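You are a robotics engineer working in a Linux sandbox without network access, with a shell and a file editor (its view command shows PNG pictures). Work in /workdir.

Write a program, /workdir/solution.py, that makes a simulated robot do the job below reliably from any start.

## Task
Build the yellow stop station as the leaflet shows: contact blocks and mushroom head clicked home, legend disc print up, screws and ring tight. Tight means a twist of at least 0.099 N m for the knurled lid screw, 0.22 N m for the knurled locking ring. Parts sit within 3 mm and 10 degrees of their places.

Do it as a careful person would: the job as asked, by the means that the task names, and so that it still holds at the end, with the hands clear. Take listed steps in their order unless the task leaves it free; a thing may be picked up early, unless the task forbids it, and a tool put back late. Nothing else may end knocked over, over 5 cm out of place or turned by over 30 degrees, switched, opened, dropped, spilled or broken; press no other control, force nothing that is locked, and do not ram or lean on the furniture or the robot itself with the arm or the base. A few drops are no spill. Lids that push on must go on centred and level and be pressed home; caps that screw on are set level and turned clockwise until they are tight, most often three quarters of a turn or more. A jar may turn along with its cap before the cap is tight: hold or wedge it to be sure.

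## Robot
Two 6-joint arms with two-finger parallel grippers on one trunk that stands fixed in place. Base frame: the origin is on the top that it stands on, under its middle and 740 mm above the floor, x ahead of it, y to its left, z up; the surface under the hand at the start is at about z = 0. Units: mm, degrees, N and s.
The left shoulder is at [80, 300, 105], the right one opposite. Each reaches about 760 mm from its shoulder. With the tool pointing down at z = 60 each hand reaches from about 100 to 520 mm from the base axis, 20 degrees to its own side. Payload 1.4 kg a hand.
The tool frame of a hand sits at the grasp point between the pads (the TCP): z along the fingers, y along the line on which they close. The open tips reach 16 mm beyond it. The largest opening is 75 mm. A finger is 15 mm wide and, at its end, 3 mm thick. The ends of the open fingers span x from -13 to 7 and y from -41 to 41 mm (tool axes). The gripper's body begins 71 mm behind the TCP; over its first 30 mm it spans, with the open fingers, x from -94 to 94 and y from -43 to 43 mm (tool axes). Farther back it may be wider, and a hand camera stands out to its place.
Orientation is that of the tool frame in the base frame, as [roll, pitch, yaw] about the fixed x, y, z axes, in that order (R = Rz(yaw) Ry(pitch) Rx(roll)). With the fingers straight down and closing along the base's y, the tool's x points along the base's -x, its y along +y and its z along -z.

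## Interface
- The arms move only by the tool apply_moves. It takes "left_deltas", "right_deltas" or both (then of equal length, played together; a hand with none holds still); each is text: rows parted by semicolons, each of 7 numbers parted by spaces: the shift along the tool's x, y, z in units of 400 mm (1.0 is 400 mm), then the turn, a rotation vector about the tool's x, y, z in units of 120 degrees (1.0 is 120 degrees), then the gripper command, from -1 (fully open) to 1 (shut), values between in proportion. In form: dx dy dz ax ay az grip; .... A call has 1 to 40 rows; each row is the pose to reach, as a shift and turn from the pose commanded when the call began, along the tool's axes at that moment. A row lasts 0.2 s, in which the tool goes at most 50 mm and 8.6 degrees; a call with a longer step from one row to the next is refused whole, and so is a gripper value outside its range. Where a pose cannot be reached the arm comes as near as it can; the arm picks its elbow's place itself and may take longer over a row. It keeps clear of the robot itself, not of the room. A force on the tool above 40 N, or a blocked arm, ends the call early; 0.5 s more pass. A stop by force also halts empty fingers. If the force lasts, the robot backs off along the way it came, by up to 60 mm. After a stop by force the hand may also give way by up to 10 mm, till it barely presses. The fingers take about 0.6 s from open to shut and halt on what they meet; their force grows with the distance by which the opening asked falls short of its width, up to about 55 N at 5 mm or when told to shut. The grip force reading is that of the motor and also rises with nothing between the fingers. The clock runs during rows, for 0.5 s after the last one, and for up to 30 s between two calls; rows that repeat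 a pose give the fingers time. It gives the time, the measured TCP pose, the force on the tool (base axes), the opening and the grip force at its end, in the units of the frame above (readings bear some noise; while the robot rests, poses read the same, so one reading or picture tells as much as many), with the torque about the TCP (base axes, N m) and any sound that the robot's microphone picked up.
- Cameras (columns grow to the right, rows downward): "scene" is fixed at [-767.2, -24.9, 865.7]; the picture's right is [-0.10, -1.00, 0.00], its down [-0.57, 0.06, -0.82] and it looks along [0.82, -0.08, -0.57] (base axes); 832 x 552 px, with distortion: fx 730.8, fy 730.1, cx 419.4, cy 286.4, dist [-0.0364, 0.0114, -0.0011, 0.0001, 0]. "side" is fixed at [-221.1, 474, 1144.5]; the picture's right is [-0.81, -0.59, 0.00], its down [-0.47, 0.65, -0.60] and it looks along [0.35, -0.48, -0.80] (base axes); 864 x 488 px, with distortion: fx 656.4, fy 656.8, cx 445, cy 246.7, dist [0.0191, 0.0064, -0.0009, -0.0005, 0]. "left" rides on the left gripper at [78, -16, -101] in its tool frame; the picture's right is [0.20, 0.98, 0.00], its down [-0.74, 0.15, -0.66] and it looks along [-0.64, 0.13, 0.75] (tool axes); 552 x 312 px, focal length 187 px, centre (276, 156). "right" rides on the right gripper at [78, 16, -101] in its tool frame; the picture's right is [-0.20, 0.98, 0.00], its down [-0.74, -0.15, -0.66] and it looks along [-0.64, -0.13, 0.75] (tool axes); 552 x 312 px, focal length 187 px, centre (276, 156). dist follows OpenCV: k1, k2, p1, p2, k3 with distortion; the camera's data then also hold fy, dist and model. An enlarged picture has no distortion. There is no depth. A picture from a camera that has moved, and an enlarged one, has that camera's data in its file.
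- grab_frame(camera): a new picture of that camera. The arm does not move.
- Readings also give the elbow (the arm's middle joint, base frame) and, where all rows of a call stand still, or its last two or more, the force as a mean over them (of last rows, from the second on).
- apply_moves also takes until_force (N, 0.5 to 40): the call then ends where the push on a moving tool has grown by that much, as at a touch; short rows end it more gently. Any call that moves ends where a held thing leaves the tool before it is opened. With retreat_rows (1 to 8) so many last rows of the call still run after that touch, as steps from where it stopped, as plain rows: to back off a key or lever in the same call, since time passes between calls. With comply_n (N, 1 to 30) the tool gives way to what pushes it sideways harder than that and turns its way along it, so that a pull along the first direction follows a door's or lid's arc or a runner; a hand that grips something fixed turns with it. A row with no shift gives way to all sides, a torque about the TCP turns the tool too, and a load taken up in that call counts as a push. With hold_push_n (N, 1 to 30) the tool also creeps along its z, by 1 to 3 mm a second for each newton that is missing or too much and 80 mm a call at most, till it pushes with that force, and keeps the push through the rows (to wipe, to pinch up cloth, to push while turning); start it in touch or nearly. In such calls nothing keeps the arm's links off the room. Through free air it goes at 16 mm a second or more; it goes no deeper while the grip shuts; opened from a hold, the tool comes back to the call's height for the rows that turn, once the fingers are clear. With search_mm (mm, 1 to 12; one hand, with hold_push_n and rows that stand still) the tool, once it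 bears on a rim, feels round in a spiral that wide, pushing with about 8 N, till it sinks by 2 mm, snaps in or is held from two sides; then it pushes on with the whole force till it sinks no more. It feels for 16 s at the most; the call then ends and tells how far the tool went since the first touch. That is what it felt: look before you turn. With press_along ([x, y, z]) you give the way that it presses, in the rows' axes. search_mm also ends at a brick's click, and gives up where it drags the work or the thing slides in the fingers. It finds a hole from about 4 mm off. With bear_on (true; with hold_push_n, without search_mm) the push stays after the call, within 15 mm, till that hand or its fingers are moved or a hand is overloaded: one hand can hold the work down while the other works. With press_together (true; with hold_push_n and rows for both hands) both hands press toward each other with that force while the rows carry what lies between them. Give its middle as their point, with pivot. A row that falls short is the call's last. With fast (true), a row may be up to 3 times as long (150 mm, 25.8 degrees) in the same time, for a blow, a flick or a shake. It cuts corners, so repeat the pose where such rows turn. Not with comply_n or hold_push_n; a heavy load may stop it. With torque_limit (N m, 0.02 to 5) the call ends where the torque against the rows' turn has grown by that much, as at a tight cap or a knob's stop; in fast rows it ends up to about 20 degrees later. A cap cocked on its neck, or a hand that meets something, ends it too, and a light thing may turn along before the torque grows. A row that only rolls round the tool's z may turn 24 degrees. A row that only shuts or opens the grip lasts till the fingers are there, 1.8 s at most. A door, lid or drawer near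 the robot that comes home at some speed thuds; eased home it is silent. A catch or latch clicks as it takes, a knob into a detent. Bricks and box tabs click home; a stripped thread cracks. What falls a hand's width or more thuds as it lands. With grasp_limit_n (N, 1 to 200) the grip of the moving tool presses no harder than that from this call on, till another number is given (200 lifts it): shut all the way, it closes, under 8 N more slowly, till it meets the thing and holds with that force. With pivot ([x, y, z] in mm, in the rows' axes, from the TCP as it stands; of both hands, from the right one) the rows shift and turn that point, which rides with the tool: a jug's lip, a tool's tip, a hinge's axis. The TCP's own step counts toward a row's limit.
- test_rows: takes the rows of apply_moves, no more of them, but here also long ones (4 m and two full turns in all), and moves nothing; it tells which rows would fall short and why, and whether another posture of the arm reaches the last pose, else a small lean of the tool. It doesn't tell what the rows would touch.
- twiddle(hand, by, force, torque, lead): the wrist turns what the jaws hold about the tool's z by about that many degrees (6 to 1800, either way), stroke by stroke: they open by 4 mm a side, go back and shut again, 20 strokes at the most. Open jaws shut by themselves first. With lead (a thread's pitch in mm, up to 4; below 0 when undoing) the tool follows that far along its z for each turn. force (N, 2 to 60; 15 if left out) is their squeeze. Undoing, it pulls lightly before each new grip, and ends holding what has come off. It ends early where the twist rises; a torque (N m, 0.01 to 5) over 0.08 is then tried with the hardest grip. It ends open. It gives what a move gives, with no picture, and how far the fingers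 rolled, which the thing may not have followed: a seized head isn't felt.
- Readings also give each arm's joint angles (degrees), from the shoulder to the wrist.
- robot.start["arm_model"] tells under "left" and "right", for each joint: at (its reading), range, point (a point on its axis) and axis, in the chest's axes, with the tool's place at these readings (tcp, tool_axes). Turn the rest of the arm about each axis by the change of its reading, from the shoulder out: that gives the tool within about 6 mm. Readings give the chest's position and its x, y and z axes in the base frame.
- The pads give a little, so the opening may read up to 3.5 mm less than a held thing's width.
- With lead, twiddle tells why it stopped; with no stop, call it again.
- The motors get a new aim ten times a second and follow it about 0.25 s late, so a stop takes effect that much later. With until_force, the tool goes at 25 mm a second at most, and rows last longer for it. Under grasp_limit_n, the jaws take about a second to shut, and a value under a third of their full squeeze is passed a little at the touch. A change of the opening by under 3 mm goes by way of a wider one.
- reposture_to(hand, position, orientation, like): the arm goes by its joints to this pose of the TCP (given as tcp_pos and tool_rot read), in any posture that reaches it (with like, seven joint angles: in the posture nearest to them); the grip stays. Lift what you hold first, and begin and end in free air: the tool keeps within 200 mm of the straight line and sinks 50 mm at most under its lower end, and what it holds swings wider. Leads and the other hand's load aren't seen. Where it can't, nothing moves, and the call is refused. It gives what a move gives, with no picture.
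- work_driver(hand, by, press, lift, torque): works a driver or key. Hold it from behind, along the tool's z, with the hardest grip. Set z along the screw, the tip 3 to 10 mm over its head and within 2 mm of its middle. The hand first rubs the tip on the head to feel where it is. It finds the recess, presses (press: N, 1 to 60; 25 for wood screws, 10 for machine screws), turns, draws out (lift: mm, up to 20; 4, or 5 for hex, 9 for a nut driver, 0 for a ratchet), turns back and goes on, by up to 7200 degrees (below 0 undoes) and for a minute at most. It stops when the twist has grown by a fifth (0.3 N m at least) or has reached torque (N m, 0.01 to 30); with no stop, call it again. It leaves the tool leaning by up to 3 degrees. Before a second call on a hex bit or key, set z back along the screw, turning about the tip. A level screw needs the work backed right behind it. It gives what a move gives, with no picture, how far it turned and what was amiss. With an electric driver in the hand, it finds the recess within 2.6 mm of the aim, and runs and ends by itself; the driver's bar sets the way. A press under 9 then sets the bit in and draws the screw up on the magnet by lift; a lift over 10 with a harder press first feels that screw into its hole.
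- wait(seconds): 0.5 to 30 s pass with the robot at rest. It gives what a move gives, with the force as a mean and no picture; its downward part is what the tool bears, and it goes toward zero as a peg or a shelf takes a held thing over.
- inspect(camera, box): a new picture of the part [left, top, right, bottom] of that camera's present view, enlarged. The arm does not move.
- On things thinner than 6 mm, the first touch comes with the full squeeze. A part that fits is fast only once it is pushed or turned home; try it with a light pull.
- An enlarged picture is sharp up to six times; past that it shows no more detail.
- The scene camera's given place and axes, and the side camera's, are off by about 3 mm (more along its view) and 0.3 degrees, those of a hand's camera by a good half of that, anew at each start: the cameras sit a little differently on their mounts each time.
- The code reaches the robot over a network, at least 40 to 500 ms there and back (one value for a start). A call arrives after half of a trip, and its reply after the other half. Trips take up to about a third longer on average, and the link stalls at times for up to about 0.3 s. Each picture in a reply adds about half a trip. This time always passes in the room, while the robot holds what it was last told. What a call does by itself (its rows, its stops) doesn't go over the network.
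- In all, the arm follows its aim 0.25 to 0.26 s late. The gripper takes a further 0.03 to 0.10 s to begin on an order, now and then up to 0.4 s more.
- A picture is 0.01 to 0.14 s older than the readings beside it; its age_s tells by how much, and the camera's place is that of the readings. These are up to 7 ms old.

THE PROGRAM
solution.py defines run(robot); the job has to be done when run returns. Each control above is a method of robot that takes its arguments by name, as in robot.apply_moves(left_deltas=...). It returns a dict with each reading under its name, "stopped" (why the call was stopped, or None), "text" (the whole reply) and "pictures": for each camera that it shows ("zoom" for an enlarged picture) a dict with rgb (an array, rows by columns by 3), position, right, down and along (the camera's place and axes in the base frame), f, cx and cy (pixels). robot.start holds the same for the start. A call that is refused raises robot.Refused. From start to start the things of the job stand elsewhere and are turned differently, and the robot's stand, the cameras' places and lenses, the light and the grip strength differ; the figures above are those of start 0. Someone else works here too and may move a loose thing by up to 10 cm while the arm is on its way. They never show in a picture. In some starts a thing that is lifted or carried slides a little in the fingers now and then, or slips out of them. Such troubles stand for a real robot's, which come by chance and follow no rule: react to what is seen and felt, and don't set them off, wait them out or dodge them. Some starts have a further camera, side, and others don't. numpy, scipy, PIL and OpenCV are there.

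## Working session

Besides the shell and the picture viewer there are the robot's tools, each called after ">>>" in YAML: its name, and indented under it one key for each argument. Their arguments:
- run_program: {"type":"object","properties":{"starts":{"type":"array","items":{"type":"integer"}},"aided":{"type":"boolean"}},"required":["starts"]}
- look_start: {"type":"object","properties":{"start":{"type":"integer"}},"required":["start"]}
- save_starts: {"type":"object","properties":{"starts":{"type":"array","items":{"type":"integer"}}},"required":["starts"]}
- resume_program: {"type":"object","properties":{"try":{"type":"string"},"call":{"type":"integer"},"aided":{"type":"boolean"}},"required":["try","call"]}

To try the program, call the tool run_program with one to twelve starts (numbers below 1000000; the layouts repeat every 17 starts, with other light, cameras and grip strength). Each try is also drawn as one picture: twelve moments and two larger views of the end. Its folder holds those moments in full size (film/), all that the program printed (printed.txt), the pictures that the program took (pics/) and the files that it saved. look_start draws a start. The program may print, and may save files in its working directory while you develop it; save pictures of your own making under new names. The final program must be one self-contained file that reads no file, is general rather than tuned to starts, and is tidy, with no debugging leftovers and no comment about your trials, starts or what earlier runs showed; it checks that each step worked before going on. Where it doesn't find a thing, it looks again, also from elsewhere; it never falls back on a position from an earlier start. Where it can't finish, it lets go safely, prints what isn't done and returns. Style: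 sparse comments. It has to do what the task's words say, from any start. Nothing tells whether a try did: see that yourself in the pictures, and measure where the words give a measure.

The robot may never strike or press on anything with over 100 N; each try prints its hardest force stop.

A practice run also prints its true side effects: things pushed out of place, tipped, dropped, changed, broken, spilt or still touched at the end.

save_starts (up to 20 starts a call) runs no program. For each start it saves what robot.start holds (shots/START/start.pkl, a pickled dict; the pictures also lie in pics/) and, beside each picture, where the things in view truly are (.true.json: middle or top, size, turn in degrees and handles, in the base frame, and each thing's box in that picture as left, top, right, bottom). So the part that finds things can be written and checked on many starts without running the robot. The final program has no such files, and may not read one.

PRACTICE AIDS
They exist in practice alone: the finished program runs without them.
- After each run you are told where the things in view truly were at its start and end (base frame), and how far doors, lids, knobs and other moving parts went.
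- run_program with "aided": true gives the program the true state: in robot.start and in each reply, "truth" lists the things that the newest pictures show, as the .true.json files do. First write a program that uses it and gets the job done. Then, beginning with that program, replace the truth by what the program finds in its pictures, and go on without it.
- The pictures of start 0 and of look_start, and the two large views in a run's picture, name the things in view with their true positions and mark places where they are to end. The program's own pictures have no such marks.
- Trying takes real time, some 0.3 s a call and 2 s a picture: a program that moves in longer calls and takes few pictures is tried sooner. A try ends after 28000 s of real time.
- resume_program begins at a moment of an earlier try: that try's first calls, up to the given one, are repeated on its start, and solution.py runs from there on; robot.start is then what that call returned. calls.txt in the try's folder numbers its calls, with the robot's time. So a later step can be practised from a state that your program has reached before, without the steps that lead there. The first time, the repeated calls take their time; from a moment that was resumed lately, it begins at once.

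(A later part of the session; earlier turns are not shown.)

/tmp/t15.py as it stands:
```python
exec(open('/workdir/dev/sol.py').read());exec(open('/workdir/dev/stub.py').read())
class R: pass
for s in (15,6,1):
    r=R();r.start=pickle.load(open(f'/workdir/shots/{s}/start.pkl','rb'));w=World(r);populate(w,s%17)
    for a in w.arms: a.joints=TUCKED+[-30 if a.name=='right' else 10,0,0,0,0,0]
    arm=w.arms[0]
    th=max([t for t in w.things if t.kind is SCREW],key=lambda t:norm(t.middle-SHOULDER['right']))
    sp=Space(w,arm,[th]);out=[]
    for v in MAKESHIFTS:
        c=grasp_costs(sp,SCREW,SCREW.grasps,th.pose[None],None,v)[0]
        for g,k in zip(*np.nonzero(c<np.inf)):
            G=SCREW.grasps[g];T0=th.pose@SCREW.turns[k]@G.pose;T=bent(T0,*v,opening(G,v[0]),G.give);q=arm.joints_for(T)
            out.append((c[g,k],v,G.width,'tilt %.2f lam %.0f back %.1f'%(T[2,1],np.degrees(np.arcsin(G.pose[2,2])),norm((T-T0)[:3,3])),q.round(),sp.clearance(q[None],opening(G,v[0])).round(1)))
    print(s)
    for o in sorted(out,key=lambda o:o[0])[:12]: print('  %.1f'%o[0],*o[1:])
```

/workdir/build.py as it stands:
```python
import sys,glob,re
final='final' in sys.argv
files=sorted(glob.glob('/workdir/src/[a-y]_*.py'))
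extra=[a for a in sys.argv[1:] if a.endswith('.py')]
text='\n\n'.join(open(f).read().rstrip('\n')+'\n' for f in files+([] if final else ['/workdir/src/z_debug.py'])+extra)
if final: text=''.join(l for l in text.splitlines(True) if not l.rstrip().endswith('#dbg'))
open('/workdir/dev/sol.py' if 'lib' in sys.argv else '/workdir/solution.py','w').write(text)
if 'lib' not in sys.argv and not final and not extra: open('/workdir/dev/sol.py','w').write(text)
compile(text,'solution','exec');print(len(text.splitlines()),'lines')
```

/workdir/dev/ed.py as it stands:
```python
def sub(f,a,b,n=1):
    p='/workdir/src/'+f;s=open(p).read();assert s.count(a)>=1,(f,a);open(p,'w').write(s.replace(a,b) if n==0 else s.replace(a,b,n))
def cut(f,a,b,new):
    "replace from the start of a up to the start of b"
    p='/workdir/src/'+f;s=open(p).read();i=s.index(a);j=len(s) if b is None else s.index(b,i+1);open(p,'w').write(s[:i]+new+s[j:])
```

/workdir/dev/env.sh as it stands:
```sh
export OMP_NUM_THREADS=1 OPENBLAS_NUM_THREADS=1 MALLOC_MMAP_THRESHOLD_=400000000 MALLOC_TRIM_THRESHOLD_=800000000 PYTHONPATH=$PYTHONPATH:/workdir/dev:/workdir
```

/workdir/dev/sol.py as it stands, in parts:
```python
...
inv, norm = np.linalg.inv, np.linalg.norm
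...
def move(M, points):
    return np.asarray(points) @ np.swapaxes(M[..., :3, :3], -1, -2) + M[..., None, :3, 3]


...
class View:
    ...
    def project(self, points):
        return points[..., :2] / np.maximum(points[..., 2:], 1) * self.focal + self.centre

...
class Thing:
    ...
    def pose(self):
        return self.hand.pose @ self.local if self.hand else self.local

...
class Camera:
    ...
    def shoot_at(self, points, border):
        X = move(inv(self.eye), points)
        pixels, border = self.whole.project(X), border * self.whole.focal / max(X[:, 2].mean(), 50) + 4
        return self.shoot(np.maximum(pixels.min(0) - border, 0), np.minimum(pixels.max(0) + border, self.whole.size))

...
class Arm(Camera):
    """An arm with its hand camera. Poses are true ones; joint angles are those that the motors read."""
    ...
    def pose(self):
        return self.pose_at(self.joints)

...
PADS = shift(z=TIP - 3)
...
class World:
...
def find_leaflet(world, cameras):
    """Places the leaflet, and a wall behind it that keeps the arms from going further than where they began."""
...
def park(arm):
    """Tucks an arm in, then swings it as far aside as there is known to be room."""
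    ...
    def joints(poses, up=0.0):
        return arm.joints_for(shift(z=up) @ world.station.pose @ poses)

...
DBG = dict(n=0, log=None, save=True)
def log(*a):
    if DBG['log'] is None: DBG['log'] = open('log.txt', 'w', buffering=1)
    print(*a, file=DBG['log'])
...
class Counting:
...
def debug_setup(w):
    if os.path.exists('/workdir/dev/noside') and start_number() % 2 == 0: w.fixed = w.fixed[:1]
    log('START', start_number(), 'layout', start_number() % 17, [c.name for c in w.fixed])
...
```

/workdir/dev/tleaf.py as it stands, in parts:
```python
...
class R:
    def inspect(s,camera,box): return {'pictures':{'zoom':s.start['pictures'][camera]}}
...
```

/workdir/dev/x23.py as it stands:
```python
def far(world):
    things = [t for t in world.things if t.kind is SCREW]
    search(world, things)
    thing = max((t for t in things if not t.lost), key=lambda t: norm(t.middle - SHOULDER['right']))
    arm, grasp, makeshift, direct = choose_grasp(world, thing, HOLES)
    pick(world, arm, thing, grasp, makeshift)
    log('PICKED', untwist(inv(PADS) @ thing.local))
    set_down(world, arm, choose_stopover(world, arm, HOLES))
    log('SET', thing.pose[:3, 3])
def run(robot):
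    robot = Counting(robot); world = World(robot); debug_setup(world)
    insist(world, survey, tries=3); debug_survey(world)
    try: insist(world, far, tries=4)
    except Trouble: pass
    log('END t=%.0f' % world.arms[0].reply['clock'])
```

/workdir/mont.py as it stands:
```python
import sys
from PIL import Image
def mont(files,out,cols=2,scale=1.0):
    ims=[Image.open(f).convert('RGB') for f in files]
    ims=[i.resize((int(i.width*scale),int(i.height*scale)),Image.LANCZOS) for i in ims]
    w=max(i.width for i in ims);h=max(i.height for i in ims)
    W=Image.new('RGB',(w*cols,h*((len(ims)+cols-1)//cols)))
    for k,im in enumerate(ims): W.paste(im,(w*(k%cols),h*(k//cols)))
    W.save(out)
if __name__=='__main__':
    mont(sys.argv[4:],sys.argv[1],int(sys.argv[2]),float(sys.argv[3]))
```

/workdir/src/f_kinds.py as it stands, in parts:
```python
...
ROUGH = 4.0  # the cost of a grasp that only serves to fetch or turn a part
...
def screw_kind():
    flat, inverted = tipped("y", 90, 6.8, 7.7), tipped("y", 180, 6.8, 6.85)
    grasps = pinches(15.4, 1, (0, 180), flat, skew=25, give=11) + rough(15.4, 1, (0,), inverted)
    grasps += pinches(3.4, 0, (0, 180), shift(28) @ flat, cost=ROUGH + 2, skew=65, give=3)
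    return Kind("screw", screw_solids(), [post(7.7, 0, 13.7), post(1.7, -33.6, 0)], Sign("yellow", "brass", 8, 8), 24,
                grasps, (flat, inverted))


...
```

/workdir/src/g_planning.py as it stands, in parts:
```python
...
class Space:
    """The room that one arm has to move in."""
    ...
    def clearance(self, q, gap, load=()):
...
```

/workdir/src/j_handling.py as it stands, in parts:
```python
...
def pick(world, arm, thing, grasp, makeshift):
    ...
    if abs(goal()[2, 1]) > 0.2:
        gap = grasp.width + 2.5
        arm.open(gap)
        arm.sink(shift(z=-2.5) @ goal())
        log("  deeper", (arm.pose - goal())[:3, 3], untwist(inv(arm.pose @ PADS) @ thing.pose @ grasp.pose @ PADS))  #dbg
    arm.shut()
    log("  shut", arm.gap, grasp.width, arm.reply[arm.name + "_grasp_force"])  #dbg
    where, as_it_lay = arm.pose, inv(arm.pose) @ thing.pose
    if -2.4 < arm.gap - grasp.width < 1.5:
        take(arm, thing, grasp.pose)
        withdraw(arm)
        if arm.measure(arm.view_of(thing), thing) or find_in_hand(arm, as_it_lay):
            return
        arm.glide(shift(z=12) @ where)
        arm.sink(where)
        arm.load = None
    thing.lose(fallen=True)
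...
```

```bash
cd /workdir; . dev/env.sh; cat >> dev/x23.py <<'EOF'
_shut = Arm.shut
def snap(arm):
    DBG['s'] = DBG.get('s', 0) + 1; ims = []
    for c in [arm] + arm.world.fixed:
        v = c.shoot_at([(arm.pose @ PADS)[:3, 3]], 35); im = (255 * (v.rgb / 255.)**0.7).astype(np.uint8)
        if c is not arm:
            u = v.project(move(inv(c.eye), [(arm.pose @ PADS)[:3, 3]]))[0].astype(int); im = np.pad(im, ((200, 200), (200, 200), (0, 0)))[u[1] + 100:u[1] + 300, u[0] + 70:u[0] + 330]
        ims.append(cv2.resize(im, (int(im.shape[1] * 300 / im.shape[0]), 300)))
    Image.fromarray(np.concatenate(ims, 1)).save('snap%d.png' % DBG['s'])
def shut(arm, force=200):
    snap(arm); _shut(arm, force); snap(arm)
Arm.shut = shut
EOF
python3 build.py dev/x23.py
```

```text
2165 lines
```

>>> run_program:
  starts: [1052,1069,1086]

```text
start 1052: the program ran to its end; ended at 117 s after 70 calls; force stops 0; side effects: none; picture: runs/033_start1052/film.png
truly, at the start (base frame, mm): stop station base middle [378.0, -187.0, 24.0], turned -45.0 degrees; cable grommet middle [547.0, -156.0, 10.0], turned 147.0 degrees; cable grommet middle [410.0, -46.0, 10.0], turned 10.0 degrees; stop station lid middle [417.0, -453.0, 30.0], turned -19.0 degrees; legend disc middle [577.0, -294.0, 31.0], turned -40.0 degrees; contact block middle [236.0, -14.0, 22.0], turned 112.0 degrees; contact block middle [501.0, -129.0, 22.0], turned -10.0 degrees; contact block middle [439.0, -90.0, 22.0], turned 98.0 degrees; knurled lid screw middle [314.0, -106.0, 8.0], turned 143.0 degrees; knurled lid screw middle [733.0, -292.0, 8.0], turned 148.0 degrees; knurled locking ring middle [536.0, -363.0, 5.0], turned 159.0 degrees; mushroom head middle [344.0,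 -14.0, 11.0], turned -171.0 degrees; screw holder middle [542.0, -265.0, 18.0], turned -40.0 degrees; stop station leaflet middle [610.0, -31.0, 133.0], turned -48.0 degrees
truly, at the end (base frame, mm): stop station base middle [378.0, -187.0, 24.0], turned -45.0 degrees; cable grommet middle [547.0, -156.0, 10.0], turned 147.0 degrees; cable grommet middle [410.0, -46.0, 10.0], turned 10.0 degrees; stop station lid middle [417.0, -453.0, 30.0], turned -19.0 degrees; legend disc middle [577.0, -294.0, 31.0], turned -40.0 degrees; contact block middle [236.0, -14.0, 22.0], turned 112.0 degrees; contact block middle [501.0, -129.0, 22.0], turned -10.0 degrees; contact block middle [439.0, -90.0, 22.0], turned 98.0 degrees; knurled lid screw middle [314.0, -106.0, 8.0], turned 143.0 degrees; knurled lid screw middle [230.0, -119.0, 8.0], turned -136.0 degrees; knurled locking ring middle [536.0, -363.0, 5.0], turned 159.0 degrees; mushroom head middle [344.0, -14.0, 11.0], turned -171.0 degrees; screw holder middle [542.0, -265.0, 18.0], turned -40.0 degrees; stop station leaflet middle [610.0, -31.0, 133.0], turned -48.0 degrees

start 1069: the program ran to its end; ended at 168 s after 120 calls; force stops 0; side effects: none; picture: runs/033_start1069/film.png
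truly, at the start (base frame, mm): stop station base middle [378.0, -187.0, 24.0], turned -45.0 degrees; cable grommet middle [547.0, -156.0, 10.0], turned 147.0 degrees; cable grommet middle [410.0, -46.0, 10.0], turned 10.0 degrees; stop station lid middle [417.0, -453.0, 30.0], turned -19.0 degrees; legend disc middle [577.0, -294.0, 31.0], turned -40.0 degrees; contact block middle [236.0, -14.0, 22.0], turned 112.0 degrees; contact block middle [501.0, -129.0, 22.0], turned -10.0 degrees; contact block middle [439.0, -90.0, 22.0], turned 98.0 degrees; knurled lid screw middle [314.0, -106.0, 8.0], turned 143.0 degrees; knurled lid screw middle [733.0, -292.0, 8.0], turned 148.0 degrees; knurled locking ring middle [536.0, -363.0, 5.0], turned 159.0 degrees; mushroom head middle [344.0, -14.0, 11.0], turned -171.0 degrees; screw holder middle [542.0, -265.0, 18.0], turned -40.0 degrees; stop station leaflet middle [610.0, -31.0, 133.0], turned -48.0 degrees
truly, at the end (base frame, mm): stop station base middle [378.0, -187.0, 24.0], turned -45.0 degrees; cable grommet middle [547.0, -156.0, 10.0], turned 147.0 degrees; cable grommet middle [410.0, -46.0, 10.0], turned 10.0 degrees; stop station lid middle [417.0, -453.0, 30.0], turned -19.0 degrees; legend disc middle [577.0, -294.0, 31.0], turned -40.0 degrees; contact block middle [236.0, -14.0, 22.0], turned 112.0 degrees; contact block middle [501.0, -129.0, 22.0], turned -10.0 degrees; contact block middle [439.0, -90.0, 22.0], turned 98.0 degrees; knurled lid screw middle [314.0, -106.0, 8.0], turned 143.0 degrees; knurled lid screw middle [219.0, 75.0, 8.0], turned 135.0 degrees; knurled locking ring middle [536.0, -363.0, 5.0], turned 159.0 degrees; mushroom head middle [344.0, -14.0, 11.0], turned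 -171.0 degrees; stop station leaflet middle [610.0, -31.0, 133.0], turned -48.0 degrees
the screw was not grasped; trying again

start 1086: the program ran to its end; ended at 243 s after 173 calls; force stops 0; side effects: none; picture: runs/033_start1086/film.png
truly, at the start (base frame, mm): stop station base middle [378.0, -187.0, 24.0], turned -45.0 degrees; cable grommet middle [547.0, -156.0, 10.0], turned 147.0 degrees; cable grommet middle [410.0, -46.0, 10.0], turned 10.0 degrees; stop station lid middle [417.0, -453.0, 30.0], turned -19.0 degrees; legend disc middle [577.0, -294.0, 31.0], turned -40.0 degrees; contact block middle [236.0, -14.0, 22.0], turned 112.0 degrees; contact block middle [501.0, -129.0, 22.0], turned -10.0 degrees; contact block middle [439.0, -90.0, 22.0], turned 98.0 degrees; knurled lid screw middle [314.0, -106.0, 8.0], turned 143.0 degrees; knurled lid screw middle [733.0, -292.0, 8.0], turned 148.0 degrees; knurled locking ring middle [536.0, -363.0, 5.0], turned 159.0 degrees; mushroom head middle [344.0, -14.0, 11.0], turned -171.0 degrees; screw holder middle [542.0, -265.0, 18.0], turned -40.0 degrees; stop station leaflet middle [610.0, -31.0, 133.0], turned -48.0 degrees
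truly, at the end (base frame, mm): stop station base middle [378.0, -187.0, 24.0], turned -45.0 degrees; cable grommet middle [547.0, -156.0, 10.0], turned 147.0 degrees; cable grommet middle [410.0, -46.0, 10.0], turned 10.0 degrees; stop station lid middle [417.0, -453.0, 30.0], turned -19.0 degrees; legend disc middle [577.0, -294.0, 31.0], turned -40.0 degrees; contact block middle [236.0, -14.0, 22.0], turned 112.0 degrees; contact block middle [501.0, -129.0, 22.0], turned -10.0 degrees; contact block middle [439.0, -90.0, 22.0], turned 98.0 degrees; knurled lid screw middle [255.0, -109.0, 8.0], turned -113.0 degrees; knurled lid screw middle [803.0, -332.0, 8.0], turned -31.0 degrees; knurled locking ring middle [536.0, -363.0, 5.0], turned 159.0 degrees; mushroom head middle [344.0, -14.0, 11.0], turned -171.0 degrees; screw holder middle [542.0, -265.0, 18.0], turned -40.0 degrees; stop station leaflet middle [610.0, -31.0, 133.0], turned -48.0 degrees
the screw was not grasped; trying again
```

```bash
cd /workdir; . dev/env.sh; for s in 1052 1069 1086; do echo == $s; sed -n '/CHECKPOINT/,$p' runs/033_start$s/log.txt | grep -v ' rec ' | cut -c1-170 | head -22; done; python3 mont.py /tmp/m.png 1 0.8 runs/033_start1052/snap1.png runs/033_start1069/snap1.png runs/033_start1069/snap2.png runs/033_start1086/snap1.png runs/033_start1086/snap2.png
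```

```text
== 1052
CHECKPOINT 46 survey t=55
  plan screw [ 739.42 -276.42    7.7 ] right total 29.6 via table lean 46 w 15.4 0 (-8, 0) tilt -0.50 up [-1.  0. -0.] 
  fit022 right screw ok s=0.93 z=1.0 len=82 [-1.25 -0.99  1.95 -0.08 -0.15  0.07]
  fit023 right screw ok s=0.77 z=1.0 len=73 [-0.18  0.56  1.38 -0.36 -0.15  0.1 ]
  at grasp [-0.59  2.59 -0.06]
  at grasp [-0.61  1.48  0.67]
  deeper [ 2.63 -0.03  4.11] [ 6.06  3.95  3.4  -5.41 -3.64 -4.6 ]
  shut 13.5 15.4 53.0
  fit024 right screw(held) ok LOOSE s=0.69 z=0.8 len=60 [ 1.22 -1.02 -0.87 -2.33  3.59 -0.01]
PICKED [ 12.76  -0.27  -1.02 -15.41 -43.58  26.8 ]
  target table [ 220.81 -108.81    7.7 ] up [-1.  0.  0.] 15.7 rest 13.4
  fit025 right screw(held) ok LOOSE s=0.74 z=0.3 len=63 [ 0.27 -0.23  0.34 -1.41 -0.85 -0.  ]
  fit026 right screw ok s=0.93 z=0.5 len=81 [ 0.49  0.68 -0.46  0.49 -0.41 -0.  ]
SET [ 222.62 -107.41    7.69]
END t=116
== 1069
CHECKPOINT 62 survey t=53
  plan screw [ 738.97 -286.05    7.7 ] right total 30.7 via table lean -25 w 15.4 0 (0, 0) tilt 0.71 up [-1.  0. -0.] 
  fit024 right screw ok s=0.96 z=0.6 len=124 [-1.85 -0.89 -0.16  0.16 -0.09 -0.13]
  fit025 right screw ok s=0.83 z=1.5 len=111 [-0.01  0.92  2.37  0.07  0.09  0.1 ]
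  fit026 right screw ok s=0.83 z=1.2 len=121 [-0.76  0.72  0.46 -0.2  -0.19 -0.04]
  at grasp [-0.14  0.3   4.06]
  at grasp [-0.15 -0.17  3.55]
  at grasp [ 0.55 -1.02  2.67]
  deeper [0.51 2.24 0.05] [-5.22  0.38  5.97  0.34 -0.12  0.14]
  shut 0.0 15.4 41.0
TROUBLE the screw was not grasped t=94
  fit027 right screw ok s=0.96 z=0.1 len=124 [-0.09 -0.06 -0.   -0.04  0.02 -0.02]
  plan screw [ 785.45 -314.6     7.7 ] right total 41.1 via table lean 40 w 3.4 6.0 (0, 0) tilt -0.71 up [-1.  0. -0.] 
  fit028 right screw ok s=0.92 z=0.7 len=71 [ 0.29 -0.01  1.33 -0.15 -0.03  0.06]
  fit029 right screw ok s=0.68 z=3.6 len=52 [-2.1  -1.32  2.26 -0.22 -0.09  0.1 ]
  fit030 right screw ok s=0.67 z=1.8 len=54 [ 0.58 -1.34 -0.83 -0.01 -0.06  0.07]
  fit031 right screw ok s=0.62 z=0.7 len=48 [ 0.14 -0.41 -0.25 -0.02  0.03  0.02]
  at grasp [-0.73  0.72 -1.54]
  at grasp [-1.32  1.5  -3.92]
  at grasp [-0.41 -1.08 -1.16]
  deeper [0.31 0.46 1.47] [ 2.45  1.16  2.01 -0.42  0.16  0.15]
  shut 2.5 3.4 52.9
== 1086
CHECKPOINT 56 survey t=52
  plan screw [ 739.75 -282.97    7.7 ] right total 30.6 via table lean -25 w 15.4 0 (0, 0) tilt 0.71 up [-1. -0.  0.] 
  fit022 right screw ok s=0.95 z=1.2 len=124 [-2.77 -2.1  -0.86  0.15 -0.06 -0.24]
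  fit023 right screw ok s=0.83 z=0.8 len=115 [0.13 0.16 1.13 0.04 0.03 0.08]
  at grasp [-0.53 -0.24 -0.07]
  deeper [ 0.69 -0.1   0.25] [-3.17 -0.71  6.04  0.28 -0.13 -0.  ]
  shut 0.3 15.4 39.6
TROUBLE the screw was not grasped t=84
  fit024 right grommet ok s=0.92 z=0.8 len=109 [ 1.19  0.75 -0.55  0.11  0.05  0.03]
  fit025 right lid ok s=0.88 z=1.4 len=488 [-1.71  0.18  0.8  -0.02  0.06  0.27]
  fit026 right lid ok s=0.95 z=1.3 len=134 [ 0.84  2.11 -1.57  0.31 -0.2  -0.03]
  fit027 right ring ok s=0.83 z=1.1 len=112 [-1.27 -0.6  -1.09  0.1   0.14 -0.1 ]
  fit028 right ring ok s=0.83 z=0.5 len=102 [-0.21 -0.63 -0.45 -0.06  0.09 -0.03]
  fit029 right lid ok LOOSE s=0.81 z=1.2 len=279 [ 0.24  0.37 -2.33 -0.2  -0.66  0.83]
  fit030 right grommet ok s=0.95 z=1.3 len=170 [ 1.2   0.3  -1.68  0.2  -0.15  0.14]
  fit031 right red block ok LOOSE s=0.88 z=1.8 len=210 [ 2.44 -2.99 -1.39 -0.09 -1.05  0.72]
  fit032 right grommet ok s=0.94 z=1.2 len=157 [ 0.03 -0.96  1.38 -0.01 -0.01 -0.19]
  fit033 scene lid ok s=0.89 z=1.7 len=419 [ 1.2  -0.26 -0.14 -0.06 -0.08 -0.77]
  plan screw [ 322.3  -101.05    7.7 ] right total 13.8 via table lean 0 w 15.4 0 None tilt -0.00 up [-1. -0.  0.] 
  fit034 right screw ok s=0.93 z=1.5 len=120 [-0.83 -0.36  0.96  0.08 -0.04 -0.  ]
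  fit035 right screw ok s=0.90 z=1.0 len=117 [-0.71 -0.1  -0.16  0.03  0.01  0.01]
  at grasp [ 0.08 -0.74 -0.3 ]
```

View /tmp/m.png

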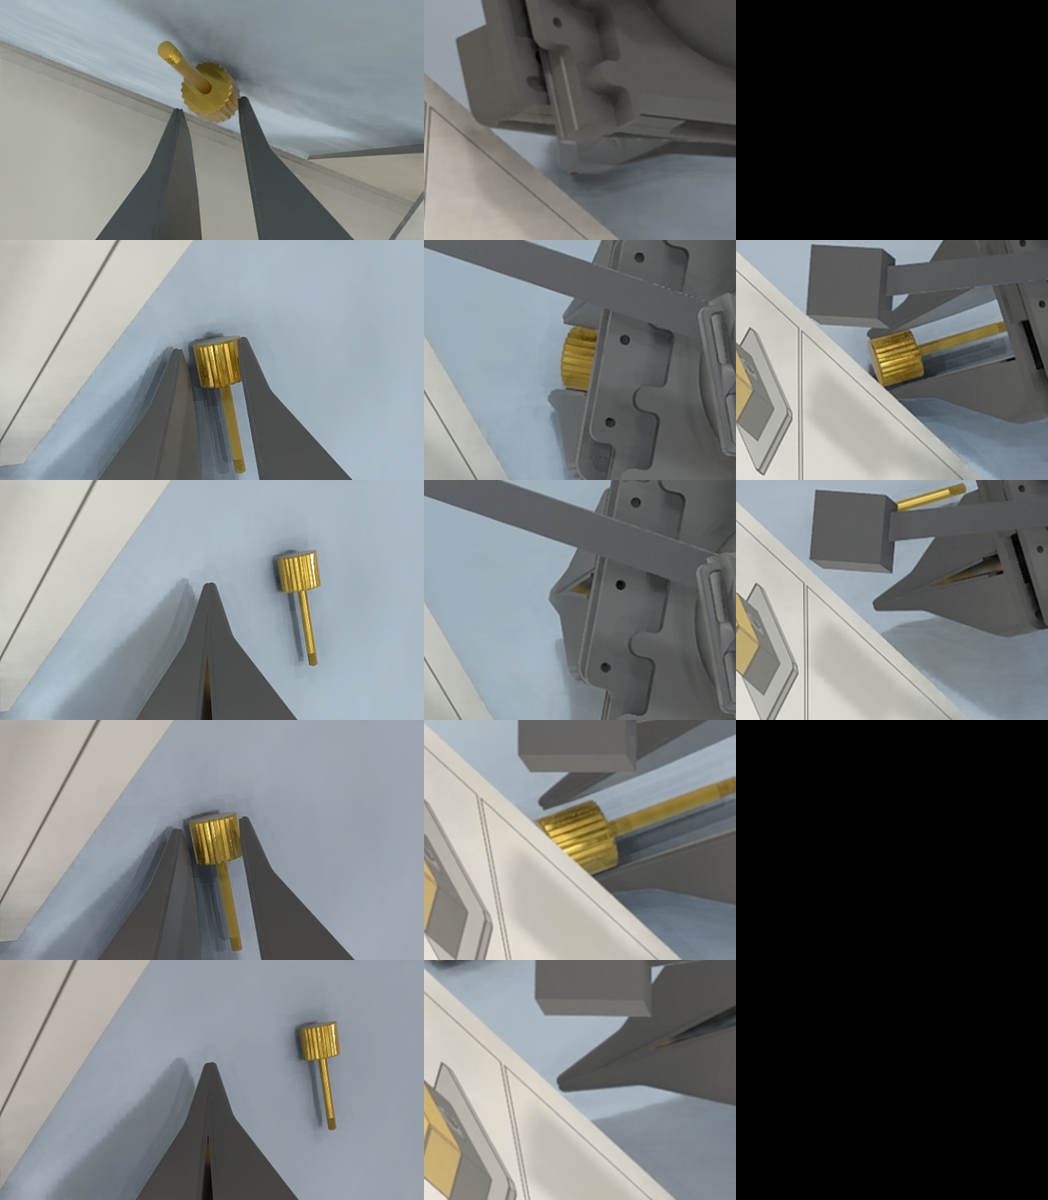

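```bash
cd /workdir; . dev/env.sh; cat > /tmp/e.py <<'EOF'
from ed import *
sub('f_kinds.py','flat, skew=25, give=11) + rough','flat, skew=25, give=2.5) + rough')
sub('f_kinds.py','cost=ROUGH + 2, skew=65, give=3)','cost=ROUGH, skew=65, give=6.5)')
EOF
python3 /tmp/e.py; python3 build.py lib; python3 /tmp/t15.py | awk '/^[0-9]/{n=0} n++<7'; python3 build.py dev/x23.py
```

```text
2136 lines
15
  10.0 (-25, 0) 3.4 tilt -0.26 lam 46 back 5.2 [ -2.  65.  41.  29.  75. -35.] [2.8]
  10.3 (0, 0) 3.4 tilt -0.50 lam 40 back 3.8 [ -3.  61.  48.  26.  68. -63.] [3.]
  11.0 (-8, 0) 3.4 tilt -0.50 lam 40 back 5.2 [ -1.  60.  52.  22.  75. -56.] [3.]
  11.1 (0, 0) 3.4 tilt -0.50 lam 32 back 3.8 [ -0.  66.  36.  36.  77. -62.] [2.9]
  11.6 (-15, 0) 3.4 tilt -0.50 lam 40 back 6.6 [  1.  59.  53.  20.  81. -50.] [3.]
  11.6 (0, 0) 3.4 tilt 0.50 lam 25 back 3.8 [ -6.  63.  49.  31.  79. 112.] [2.9]
6
  7.8 (25, 0) 15.4 tilt 0.26 lam 32 back 4.2 [ 6. 59. 46. 40. 92. 30.] [1.7]
  9.8 (0, 0) 3.4 tilt 0.50 lam 12 back 3.8 [ 3. 55. 54. 40. 81. 55.] [2.8]
  10.4 (8, 0) 3.4 tilt 0.50 lam 22 back 5.0 [ 4. 50. 66. 29. 85. 50.] [2.9]
  10.9 (8, 0) 3.4 tilt 0.50 lam 12 back 4.9 [ 2. 60. 46. 45. 76. 47.] [2.8]
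  11.1 (45, 0) 3.4 tilt 0.26 lam 32 back 7.3 [ 5. 56. 50. 39. 81. 14.] [2.8]
  11.2 (15, 0) 3.4 tilt 0.50 lam 22 back 6.1 [ 3. 52. 61. 31. 80. 43.] [2.9]
1
  3.6 (-15, 0) 15.4 tilt 0.00 lam 46 back 2.1 [-28.  63.  39.  53.  50. -55.] [4.]
  3.7 (-25, 0) 15.4 tilt 0.00 lam 46 back 3.5 [-27.  55.  57.  37.  55. -43.] [4.]
  3.9 (-25, 0) 15.4 tilt 0.00 lam 40 back 3.1 [-26.  60.  44.  48.  60. -44.] [4.]
  5.2 (0, 0) 15.4 tilt -0.26 lam 40 back 2.4 [-26.  57.  50.  49.  54. -75.] [2.8]
  5.2 (0, 0) 15.4 tilt -0.26 lam 32 back 2.4 [-24.  59.  44.  54.  63. -73.] [2.8]
  5.3 (0, 0) 15.4 tilt 0.26 lam 25 back 2.4 [-30.  60.  49.  52.  68. 100.] [2.7]
2165 lines
```

>>> run_program:
  starts: [1052,1069,1086,1043]

```text
start 1052: the program ran to its end; ended at 123 s after 72 calls; force stops 0; side effects: none; picture: runs/034_start1052/film.png
truly, at the start (base frame, mm): stop station base middle [378.0, -187.0, 24.0], turned -45.0 degrees; cable grommet middle [547.0, -156.0, 10.0], turned 147.0 degrees; cable grommet middle [410.0, -46.0, 10.0], turned 10.0 degrees; stop station lid middle [417.0, -453.0, 30.0], turned -19.0 degrees; legend disc middle [577.0, -294.0, 31.0], turned -40.0 degrees; contact block middle [236.0, -14.0, 22.0], turned 112.0 degrees; contact block middle [501.0, -129.0, 22.0], turned -10.0 degrees; contact block middle [439.0, -90.0, 22.0], turned 98.0 degrees; knurled lid screw middle [314.0, -106.0, 8.0], turned 143.0 degrees; knurled lid screw middle [733.0, -292.0, 8.0], turned 148.0 degrees; knurled locking ring middle [536.0, -363.0, 5.0], turned 159.0 degrees; mushroom head middle [344.0, -14.0, 11.0], turned -171.0 degrees; screw holder middle [542.0, -265.0, 18.0], turned -40.0 degrees; stop station leaflet middle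 [610.0, -31.0, 133.0], turned -48.0 degrees
truly, at the end (base frame, mm): stop station base middle [378.0, -187.0, 24.0], turned -45.0 degrees; cable grommet middle [547.0, -156.0, 10.0], turned 147.0 degrees; cable grommet middle [410.0, -46.0, 10.0], turned 10.0 degrees; stop station lid middle [417.0, -453.0, 30.0], turned -19.0 degrees; legend disc middle [577.0, -294.0, 31.0], turned -40.0 degrees; contact block middle [236.0, -14.0, 22.0], turned 112.0 degrees; contact block middle [501.0, -129.0, 22.0], turned -10.0 degrees; contact block middle [439.0, -90.0, 22.0], turned 98.0 degrees; knurled lid screw middle [314.0, -106.0, 8.0], turned 143.0 degrees; knurled lid screw middle [275.0, -263.0, 8.0], turned -1.0 degrees; knurled locking ring middle [536.0, -363.0, 5.0], turned 159.0 degrees; mushroom head middle [344.0, -14.0, 11.0], turned -171.0 degrees; screw holder middle [542.0, -265.0, 18.0], turned -40.0 degrees; stop station leaflet middle [610.0, -31.0, 133.0], turned -48.0 degrees

start 1069: the program ran to its end; ended at 118 s after 103 calls; force stops 0; side effects: none; picture: runs/034_start1069/film.png
truly, at the start (base frame, mm): stop station base middle [378.0, -187.0, 24.0], turned -45.0 degrees; cable grommet middle [547.0, -156.0, 10.0], turned 147.0 degrees; cable grommet middle [410.0, -46.0, 10.0], turned 10.0 degrees; stop station lid middle [417.0, -453.0, 30.0], turned -19.0 degrees; legend disc middle [577.0, -294.0, 31.0], turned -40.0 degrees; contact block middle [236.0, -14.0, 22.0], turned 112.0 degrees; contact block middle [501.0, -129.0, 22.0], turned -10.0 degrees; contact block middle [439.0, -90.0, 22.0], turned 98.0 degrees; knurled lid screw middle [314.0, -106.0, 8.0], turned 143.0 degrees;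 knurled lid screw middle [733.0, -292.0, 8.0], turned 148.0 degrees; knurled locking ring middle [536.0, -363.0, 5.0], turned 159.0 degrees; mushroom head middle [344.0, -14.0, 11.0], turned -171.0 degrees; screw holder middle [542.0, -265.0, 18.0], turned -40.0 degrees; stop station leaflet middle [610.0, -31.0, 133.0], turned -48.0 degrees
truly, at the end (base frame, mm): stop station base middle [378.0, -187.0, 24.0], turned -45.0 degrees; cable grommet middle [547.0, -156.0, 10.0], turned 147.0 degrees; cable grommet middle [410.0, -46.0, 10.0], turned 10.0 degrees; stop station lid middle [417.0, -453.0, 30.0], turned -19.0 degrees; legend disc middle [577.0, -294.0, 31.0], turned -40.0 degrees; contact block middle [236.0, -14.0, 22.0], turned 112.0 degrees; contact block middle [501.0, -129.0, 22.0], turned -10.0 degrees; contact block middle [439.0, -90.0, 22.0], turned 98.0 degrees; knurled lid screw middle [314.0, -106.0, 8.0], turned 143.0 degrees; knurled lid screw middle [239.0, -117.0, 8.0], turned -135.0 degrees; knurled locking ring middle [536.0, -363.0, 5.0], turned 159.0 degrees; mushroom head middle [344.0, -14.0, 11.0], turned -171.0 degrees; screw holder middle [542.0, -265.0, 18.0], turned -40.0 degrees; stop station leaflet middle [613.0, -29.0, 133.0], turned -47.0 degrees

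start 1086: the program ran to its end; ended at 112 s after 76 calls; force stops 0; side effects: none; picture: runs/034_start1086/film.png
truly, at the start (base frame, mm): stop station base middle [378.0, -187.0, 24.0], turned -45.0 degrees; cable grommet middle [547.0, -156.0, 10.0], turned 147.0 degrees; cable grommet middle [410.0, -46.0, 10.0], turned 10.0 degrees; stop station lid middle [417.0, -453.0, 30.0], turned -19.0 degrees; legend disc middle [577.0, -294.0, 31.0], turned -40.0 degrees; contact block middle [236.0, -14.0, 22.0], turned 112.0 degrees; contact block middle [501.0, -129.0, 22.0], turned -10.0 degrees; contact block middle [439.0, -90.0, 22.0], turned 98.0 degrees; knurled lid screw middle [314.0, -106.0, 8.0], turned 143.0 degrees; knurled lid screw middle [733.0, -292.0, 8.0], turned 148.0 degrees; knurled locking ring middle [536.0, -363.0, 5.0], turned 159.0 degrees; mushroom head middle [344.0, -14.0, 11.0], turned -171.0 degrees; screw holder middle [542.0, -265.0, 18.0], turned -40.0 degrees; stop station leaflet middle [610.0, -31.0, 133.0], turned -48.0 degrees
truly, at the end (base frame, mm): stop station base middle [378.0, -187.0, 24.0], turned -45.0 degrees; cable grommet middle [547.0, -156.0, 10.0], turned 147.0 degrees; cable grommet middle [410.0, -46.0, 10.0], turned 10.0 degrees; stop station lid middle [417.0, -453.0, 30.0], turned -19.0 degrees; legend disc middle [577.0, -294.0, 31.0], turned -40.0 degrees; contact block middle [236.0, -14.0, 22.0], turned 112.0 degrees; contact block middle [501.0, -129.0, 22.0], turned -10.0 degrees; contact block middle [439.0, -90.0, 22.0], turned 98.0 degrees; knurled lid screw middle [314.0, -106.0, 8.0], turned 143.0 degrees; knurled lid screw middle [217.0, 79.0, 8.0], turned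 135.0 degrees; knurled locking ring middle [536.0, -363.0, 5.0], turned 159.0 degrees; mushroom head middle [344.0, -14.0, 11.0], turned -171.0 degrees; stop station leaflet middle [610.0, -31.0, 133.0], turned -48.0 degrees

start 1043: the program ran to its end; ended at 154 s after 141 calls; force stops 0; side effects: none; picture: runs/034_start1043/film.png
truly, at the start (base frame, mm): stop station base middle [282.0, -148.0, 24.0], turned -47.0 degrees; cable grommet middle [426.0, -131.0, 10.0], turned -138.0 degrees; cable grommet middle [73.0, 40.0, 10.0], turned -117.0 degrees; stop station lid middle [370.0, -382.0, 30.0], turned 141.0 degrees; legend disc middle [489.0, -288.0, 31.0], turned -54.0 degrees; contact block middle [140.0, -12.0, 22.0], turned 168.0 degrees; contact block middle [126.0, -217.0, 22.0], turned -128.0 degrees; contact block middle [168.0, -300.0, 22.0], turned -10.0 degrees; knurled lid screw middle [565.0, -245.0, 8.0], turned -116.0 degrees; knurled lid screw middle [655.0, -213.0, 8.0], turned 44.0 degrees; knurled locking ring middle [288.0, -296.0, 5.0], turned -63.0 degrees; mushroom head middle [104.0, -117.0, 11.0], turned -147.0 degrees; screw holder middle [462.0, -252.0, 18.0], turned -54.0 degrees; stop station leaflet middle [493.0, 14.0, 133.0], turned -46.0 degrees
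truly, at the end (base frame, mm): stop station base middle [282.0, -148.0, 24.0], turned -47.0 degrees; cable grommet middle [426.0, -131.0, 10.0], turned -138.0 degrees; cable grommet middle [73.0, 40.0, 10.0], turned -117.0 degrees; stop station lid middle [370.0, -382.0, 30.0], turned 141.0 degrees; legend disc middle [489.0, -288.0, 31.0], turned -54.0 degrees; contact block middle [140.0, -12.0, 22.0], turned 168.0 degrees; contact block middle [126.0, -217.0, 22.0], turned -128.0 degrees; contact block middle [168.0, -300.0, 22.0], turned -10.0 degrees; knurled lid screw middle [565.0, -245.0, 8.0], turned -116.0 degrees; knurled lid screw middle [214.0, 7.0, 8.0], turned 68.0 degrees; knurled locking ring middle [288.0, -296.0, 5.0], turned -63.0 degrees; mushroom head middle [104.0, -117.0, 11.0], turned -147.0 degrees; stop station leaflet middle [490.0, 12.0, 133.0], turned -45.0 degrees; screw holder middle [462.0, -252.0, 18.0], turned -54.0 degrees
the screw was not grasped; trying again
```

```bash
cd /workdir; . dev/env.sh; for s in 1052 1069 1086 1043; do echo == $s; sed -n '/CHECKPOINT/,$p' runs/034_start$s/log.txt | grep -v ' rec \|ok s=0.[789]' | cut -c1-170 | head -22; done; python3 mont.py /tmp/m.png 1 0.7 runs/034_start1069/snap1.png runs/034_start1069/snap2.png runs/034_start1043/snap1.png runs/034_start1043/snap2.png; grep -n "left_deltas" runs/034_start1043/calls.txt | cut -c1-100 | head
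```

```text
== 1052
CHECKPOINT 47 survey t=56
  plan screw [ 739.07 -276.84    7.7 ] right total 32.4 via table lean -25 w 3.4 4.0 (0, 0) tilt 0.50 up [-1.  0. -0.] 
  at grasp [-0.19  1.19  1.89]
  at grasp [-0.35  0.02  0.13]
  deeper [1.98 0.4  2.02] [-2.42 -2.3   1.85  0.07 -0.12  0.05]
  shut 2.7 3.4 52.3
PICKED [  18.16    0.01    8.93  -81.63   22.12 -129.67]
  target table [ 276.  -265.2    7.7] up [-1.  0.  0.] 13.9 rest 13.1
SET [ 275.25 -266.04    7.7 ]
END t=122
== 1069
CHECKPOINT 73 survey t=57
  plan screw [ 738.59 -286.01    7.7 ] right total 33.1 via table lean 22 w 3.4 4.0 (0, 0) tilt -0.71 up [-1. -0. -0.] 
  at grasp [1.73 0.76 6.33]
  at grasp [ 1.2  -0.9   4.87]
  at grasp [1.06 0.32 2.93]
  deeper [0.68 0.69 1.35] [ 2.    1.15  2.26 -0.22  0.28 -0.08]
  shut 2.5 3.4 53.0
PICKED [-17.34   0.01   7.57 -27.43 -66.23  39.14]
  target table [ 232.81 -108.81    7.7 ] up [-1.  0.  0.] 13.8 rest 13.3
SET [ 232.84 -109.1     7.72]
END t=118
== 1086
CHECKPOINT 48 survey t=50
  plan screw [ 739.42 -282.74    7.7 ] right total 33.8 via table lean 40 w 3.4 4.0 (0, 0) tilt -0.50 up [-1.  0.  0.] 
  fit024 right screw ok LOOSE s=0.72 z=1.6 len=53 [ 3.5  -0.26 -0.38 -0.32  0.15  0.28]
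  at grasp [1.22 0.73 3.22]
  at grasp [1.33 0.47 2.34]
  at grasp [0.26 0.95 2.38]
  deeper [ 0.   -1.25  1.63] [ 1.06  1.46  2.84 -0.33  0.26  0.29]
  shut 2.6 3.4 52.7
  fit025 right screw(held) ok s=0.62 z=1.0 len=27 [-0.9   0.37  0.08 -0.44 -1.09 -0.  ]
PICKED [-16.48  -0.12  13.36 -13.2  -49.86  28.04]
  target table [223.19  83.19   7.7 ] up [-1.  0.  0.] 16.7 rest 16.0
  fit026 right screw(held) ok s=0.59 z=0.2 len=27 [-0.02  0.02 -0.08 -0.02  0.03  0.  ]
SET [224.82  89.49   7.82]
END t=112
== 1043
CHECKPOINT 80 survey t=56
  plan screw [ 666.31 -216.97    7.68] right total 25.5 via table lean 32 w 15.4 0 (25, 0) tilt 0.26 up [-1. -0. -0.] 
  at grasp [-0.12 -0.53  1.43]
  at grasp [ 1.69 -0.94  1.69]
  at grasp [ 1.48 -1.15  1.17]
  deeper [1.15 0.48 0.74] [ 1.86 -1.05  1.1  12.97 -6.03 20.25]
  shut 18.5 15.4 53.2
TROUBLE the screw was not grasped t=96
  plan screw [ 665.64 -216.02    7.74] right total 25.4 via table lean 32 w 15.4 0 (25, 0) tilt 0.26 up [-1. -0.  0.] 
  fit031 right screw ok LOOSE s=0.94 z=0.9 len=108 [ 1.08 -3.17 -0.11  0.21 -0.2  -0.07]
  at grasp [-1.58  0.07  0.81]
  deeper [ 0.1   1.45 -0.17] [ 0.17 -1.35  0.93 13.14 -6.15 20.51]
  shut 14.5 15.4 57.2
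  fit035 right screw(held) ok LOOSE s=0.85 z=0.7 len=65 [ 0.28 -0.01 -1.12 -0.79  4.89  0.  ]
PICKED [  7.15  -0.09  -3.05   8.19 -58.79 -13.36]
  target table [221.72   6.6    7.7 ] up [-1.  0.  0.] 13.4 rest 12.7
SET [222.85   7.08   7.74]
END t=154
```

View /tmp/m.png

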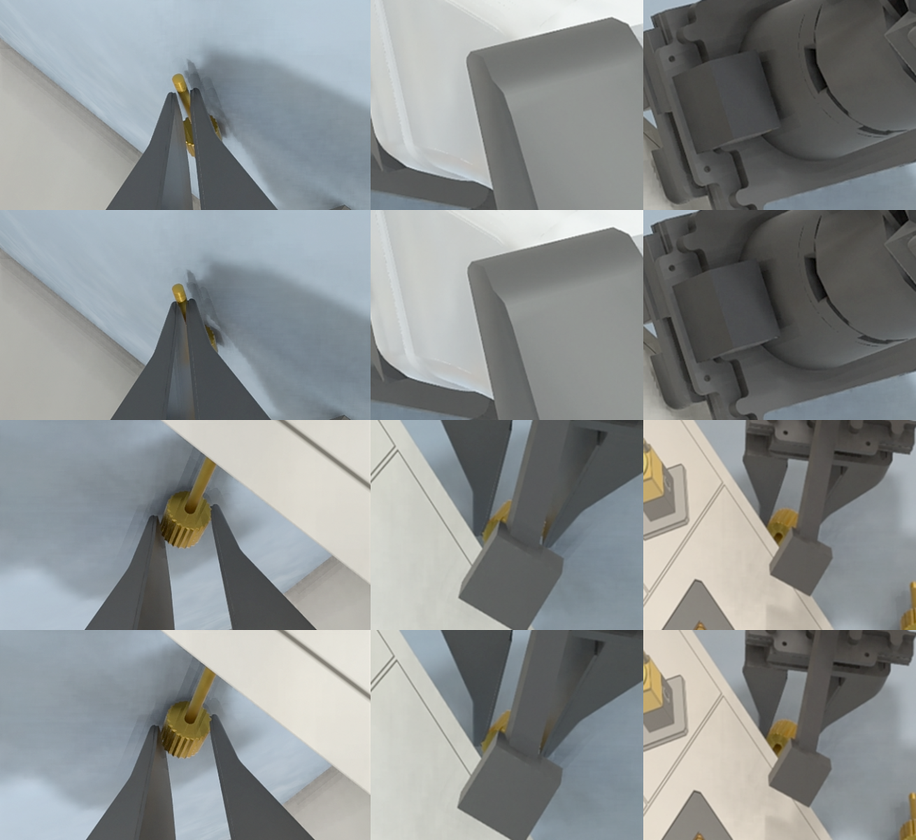

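View /workdir/runs/034_start1043/film.png

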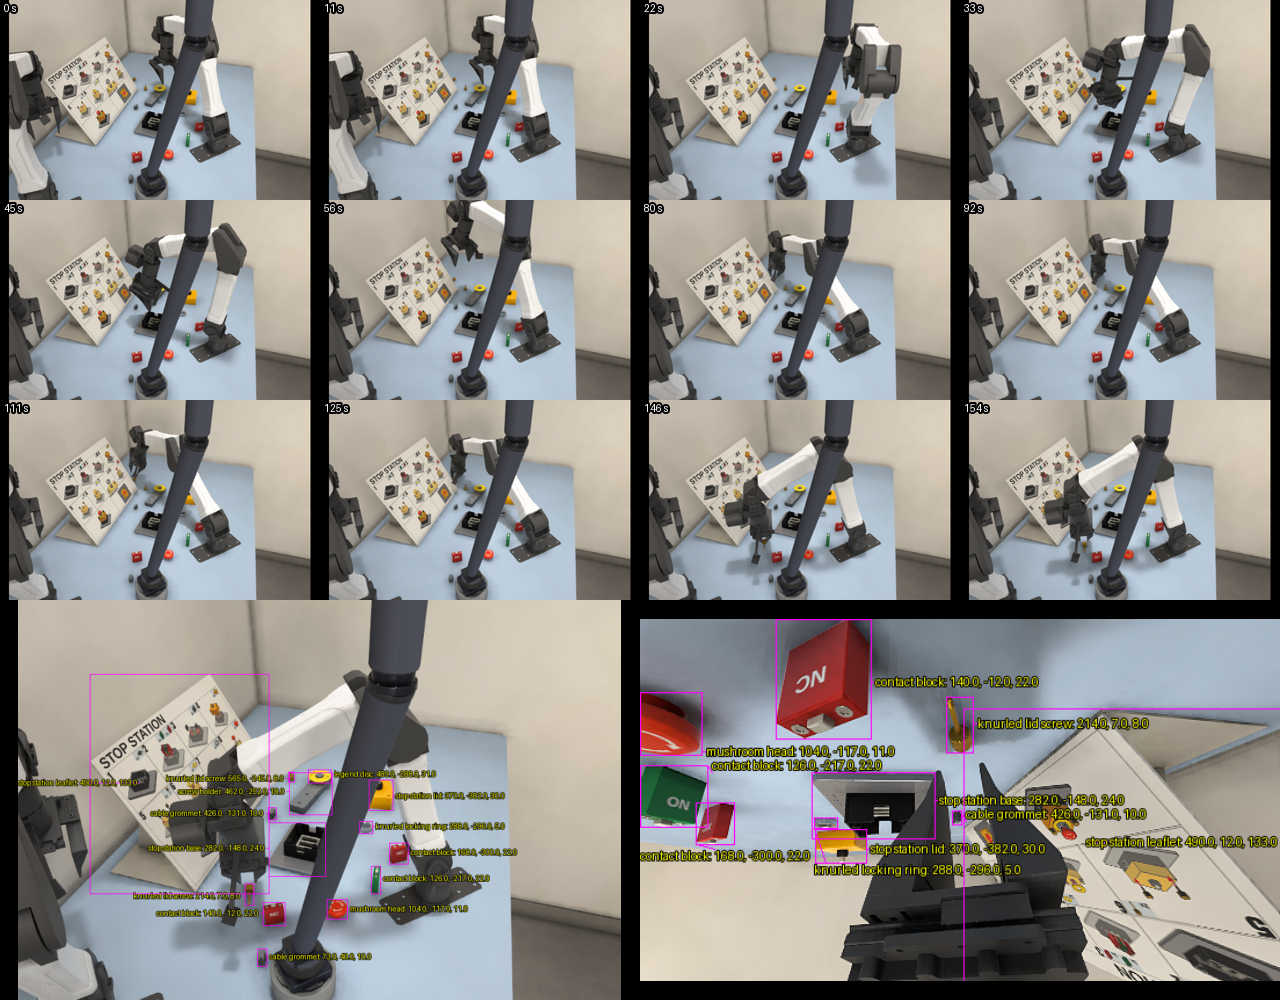

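```bash
cd /workdir; . dev/env.sh; cat > /tmp/e.py <<'EOF'
from ed import *
sub('j_handling.py','if -2.4 < arm.gap - grasp.width < 1.5:','if -2.4 < arm.gap - grasp.width < 1.5 + abs(makeshift[0]) / 6:')
EOF
python3 /tmp/e.py; cat > dev/x24.py <<'EOF'
_send = Arm.send
def leaf(robot):
    T = robot.inspect(camera='scene', box=[0, 0, 832, 552])['truth']; T = T if isinstance(T, list) else T.get('things', T)
    return [(t['centre'], t['yaw']) for t in T if 'leaflet' in t['name']]
def send(arm, path, **o):
    path = np.array(path); r = True
    for k in range(0, len(path), 3):
        r = _send(arm, path[k:k + 3], **o); log(arm.name, arm.joints, arm.pose[:3, 3], Space(arm.world, arm).clearance(arm.joints[None], arm.gap), leaf(arm.world.robot))
    return r
def run(robot):
    robot = Counting(robot); world = World(robot); debug_setup(world)
    find_leaflet(world, world.fixed); log(leaf(robot), world.leaflet.pose[:3, 3]); Arm.send = send
    park(world.arms[1]); park(world.arms[0])
    log(leaf(robot))
EOF
python3 build.py dev/x24.py
```

```text
2152 lines
```

>>> run_program:
  starts: [1043]
  aided: true

```text
start 1043: the program ran to its end; ended at 17 s after 28 calls; force stops 0; side effects: none; picture: runs/035_start1043/film.png
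truly, at the start (base frame, mm): stop station base middle [282.0, -148.0, 24.0], turned -47.0 degrees; cable grommet middle [426.0, -131.0, 10.0], turned -138.0 degrees; cable grommet middle [73.0, 40.0, 10.0], turned -117.0 degrees; stop station lid middle [370.0, -382.0, 30.0], turned 141.0 degrees; legend disc middle [489.0, -288.0, 31.0], turned -54.0 degrees; contact block middle [140.0, -12.0, 22.0], turned 168.0 degrees; contact block middle [126.0, -217.0, 22.0], turned -128.0 degrees; contact block middle [168.0, -300.0, 22.0], turned -10.0 degrees; knurled lid screw middle [565.0, -245.0, 8.0], turned -116.0 degrees; knurled lid screw middle [655.0, -213.0, 8.0], turned 44.0 degrees; knurled locking ring middle [288.0, -296.0, 5.0], turned -63.0 degrees; mushroom head middle [104.0, -117.0, 11.0], turned -147.0 degrees; screw holder middle [462.0, -252.0, 18.0], turned -54.0 degrees; stop station leaflet middle [493.0, 14.0, 133.0], turned -46.0 degrees
truly, at the end (base frame, mm): stop station base middle [282.0, -148.0, 24.0], turned -47.0 degrees; cable grommet middle [426.0, -131.0, 10.0], turned -138.0 degrees; cable grommet middle [73.0, 40.0, 10.0], turned -117.0 degrees; stop station lid middle [370.0, -382.0, 30.0], turned 141.0 degrees; legend disc middle [489.0, -288.0, 31.0], turned -54.0 degrees; contact block middle [140.0, -12.0, 22.0], turned 168.0 degrees; contact block middle [126.0, -217.0, 22.0], turned -128.0 degrees; contact block middle [168.0, -300.0, 22.0], turned -10.0 degrees; knurled lid screw middle [565.0, -245.0, 8.0], turned -116.0 degrees; knurled lid screw middle [655.0, -213.0, 8.0], turned 44.0 degrees; knurled locking ring middle [288.0, -296.0, 5.0], turned -63.0 degrees; mushroom head middle [104.0, -117.0, 11.0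], turned -147.0 degrees; screw holder middle [462.0, -252.0, 18.0], turned -54.0 degrees; stop station leaflet middle [491.0, 12.0, 133.0], turned -45.0 degrees
```

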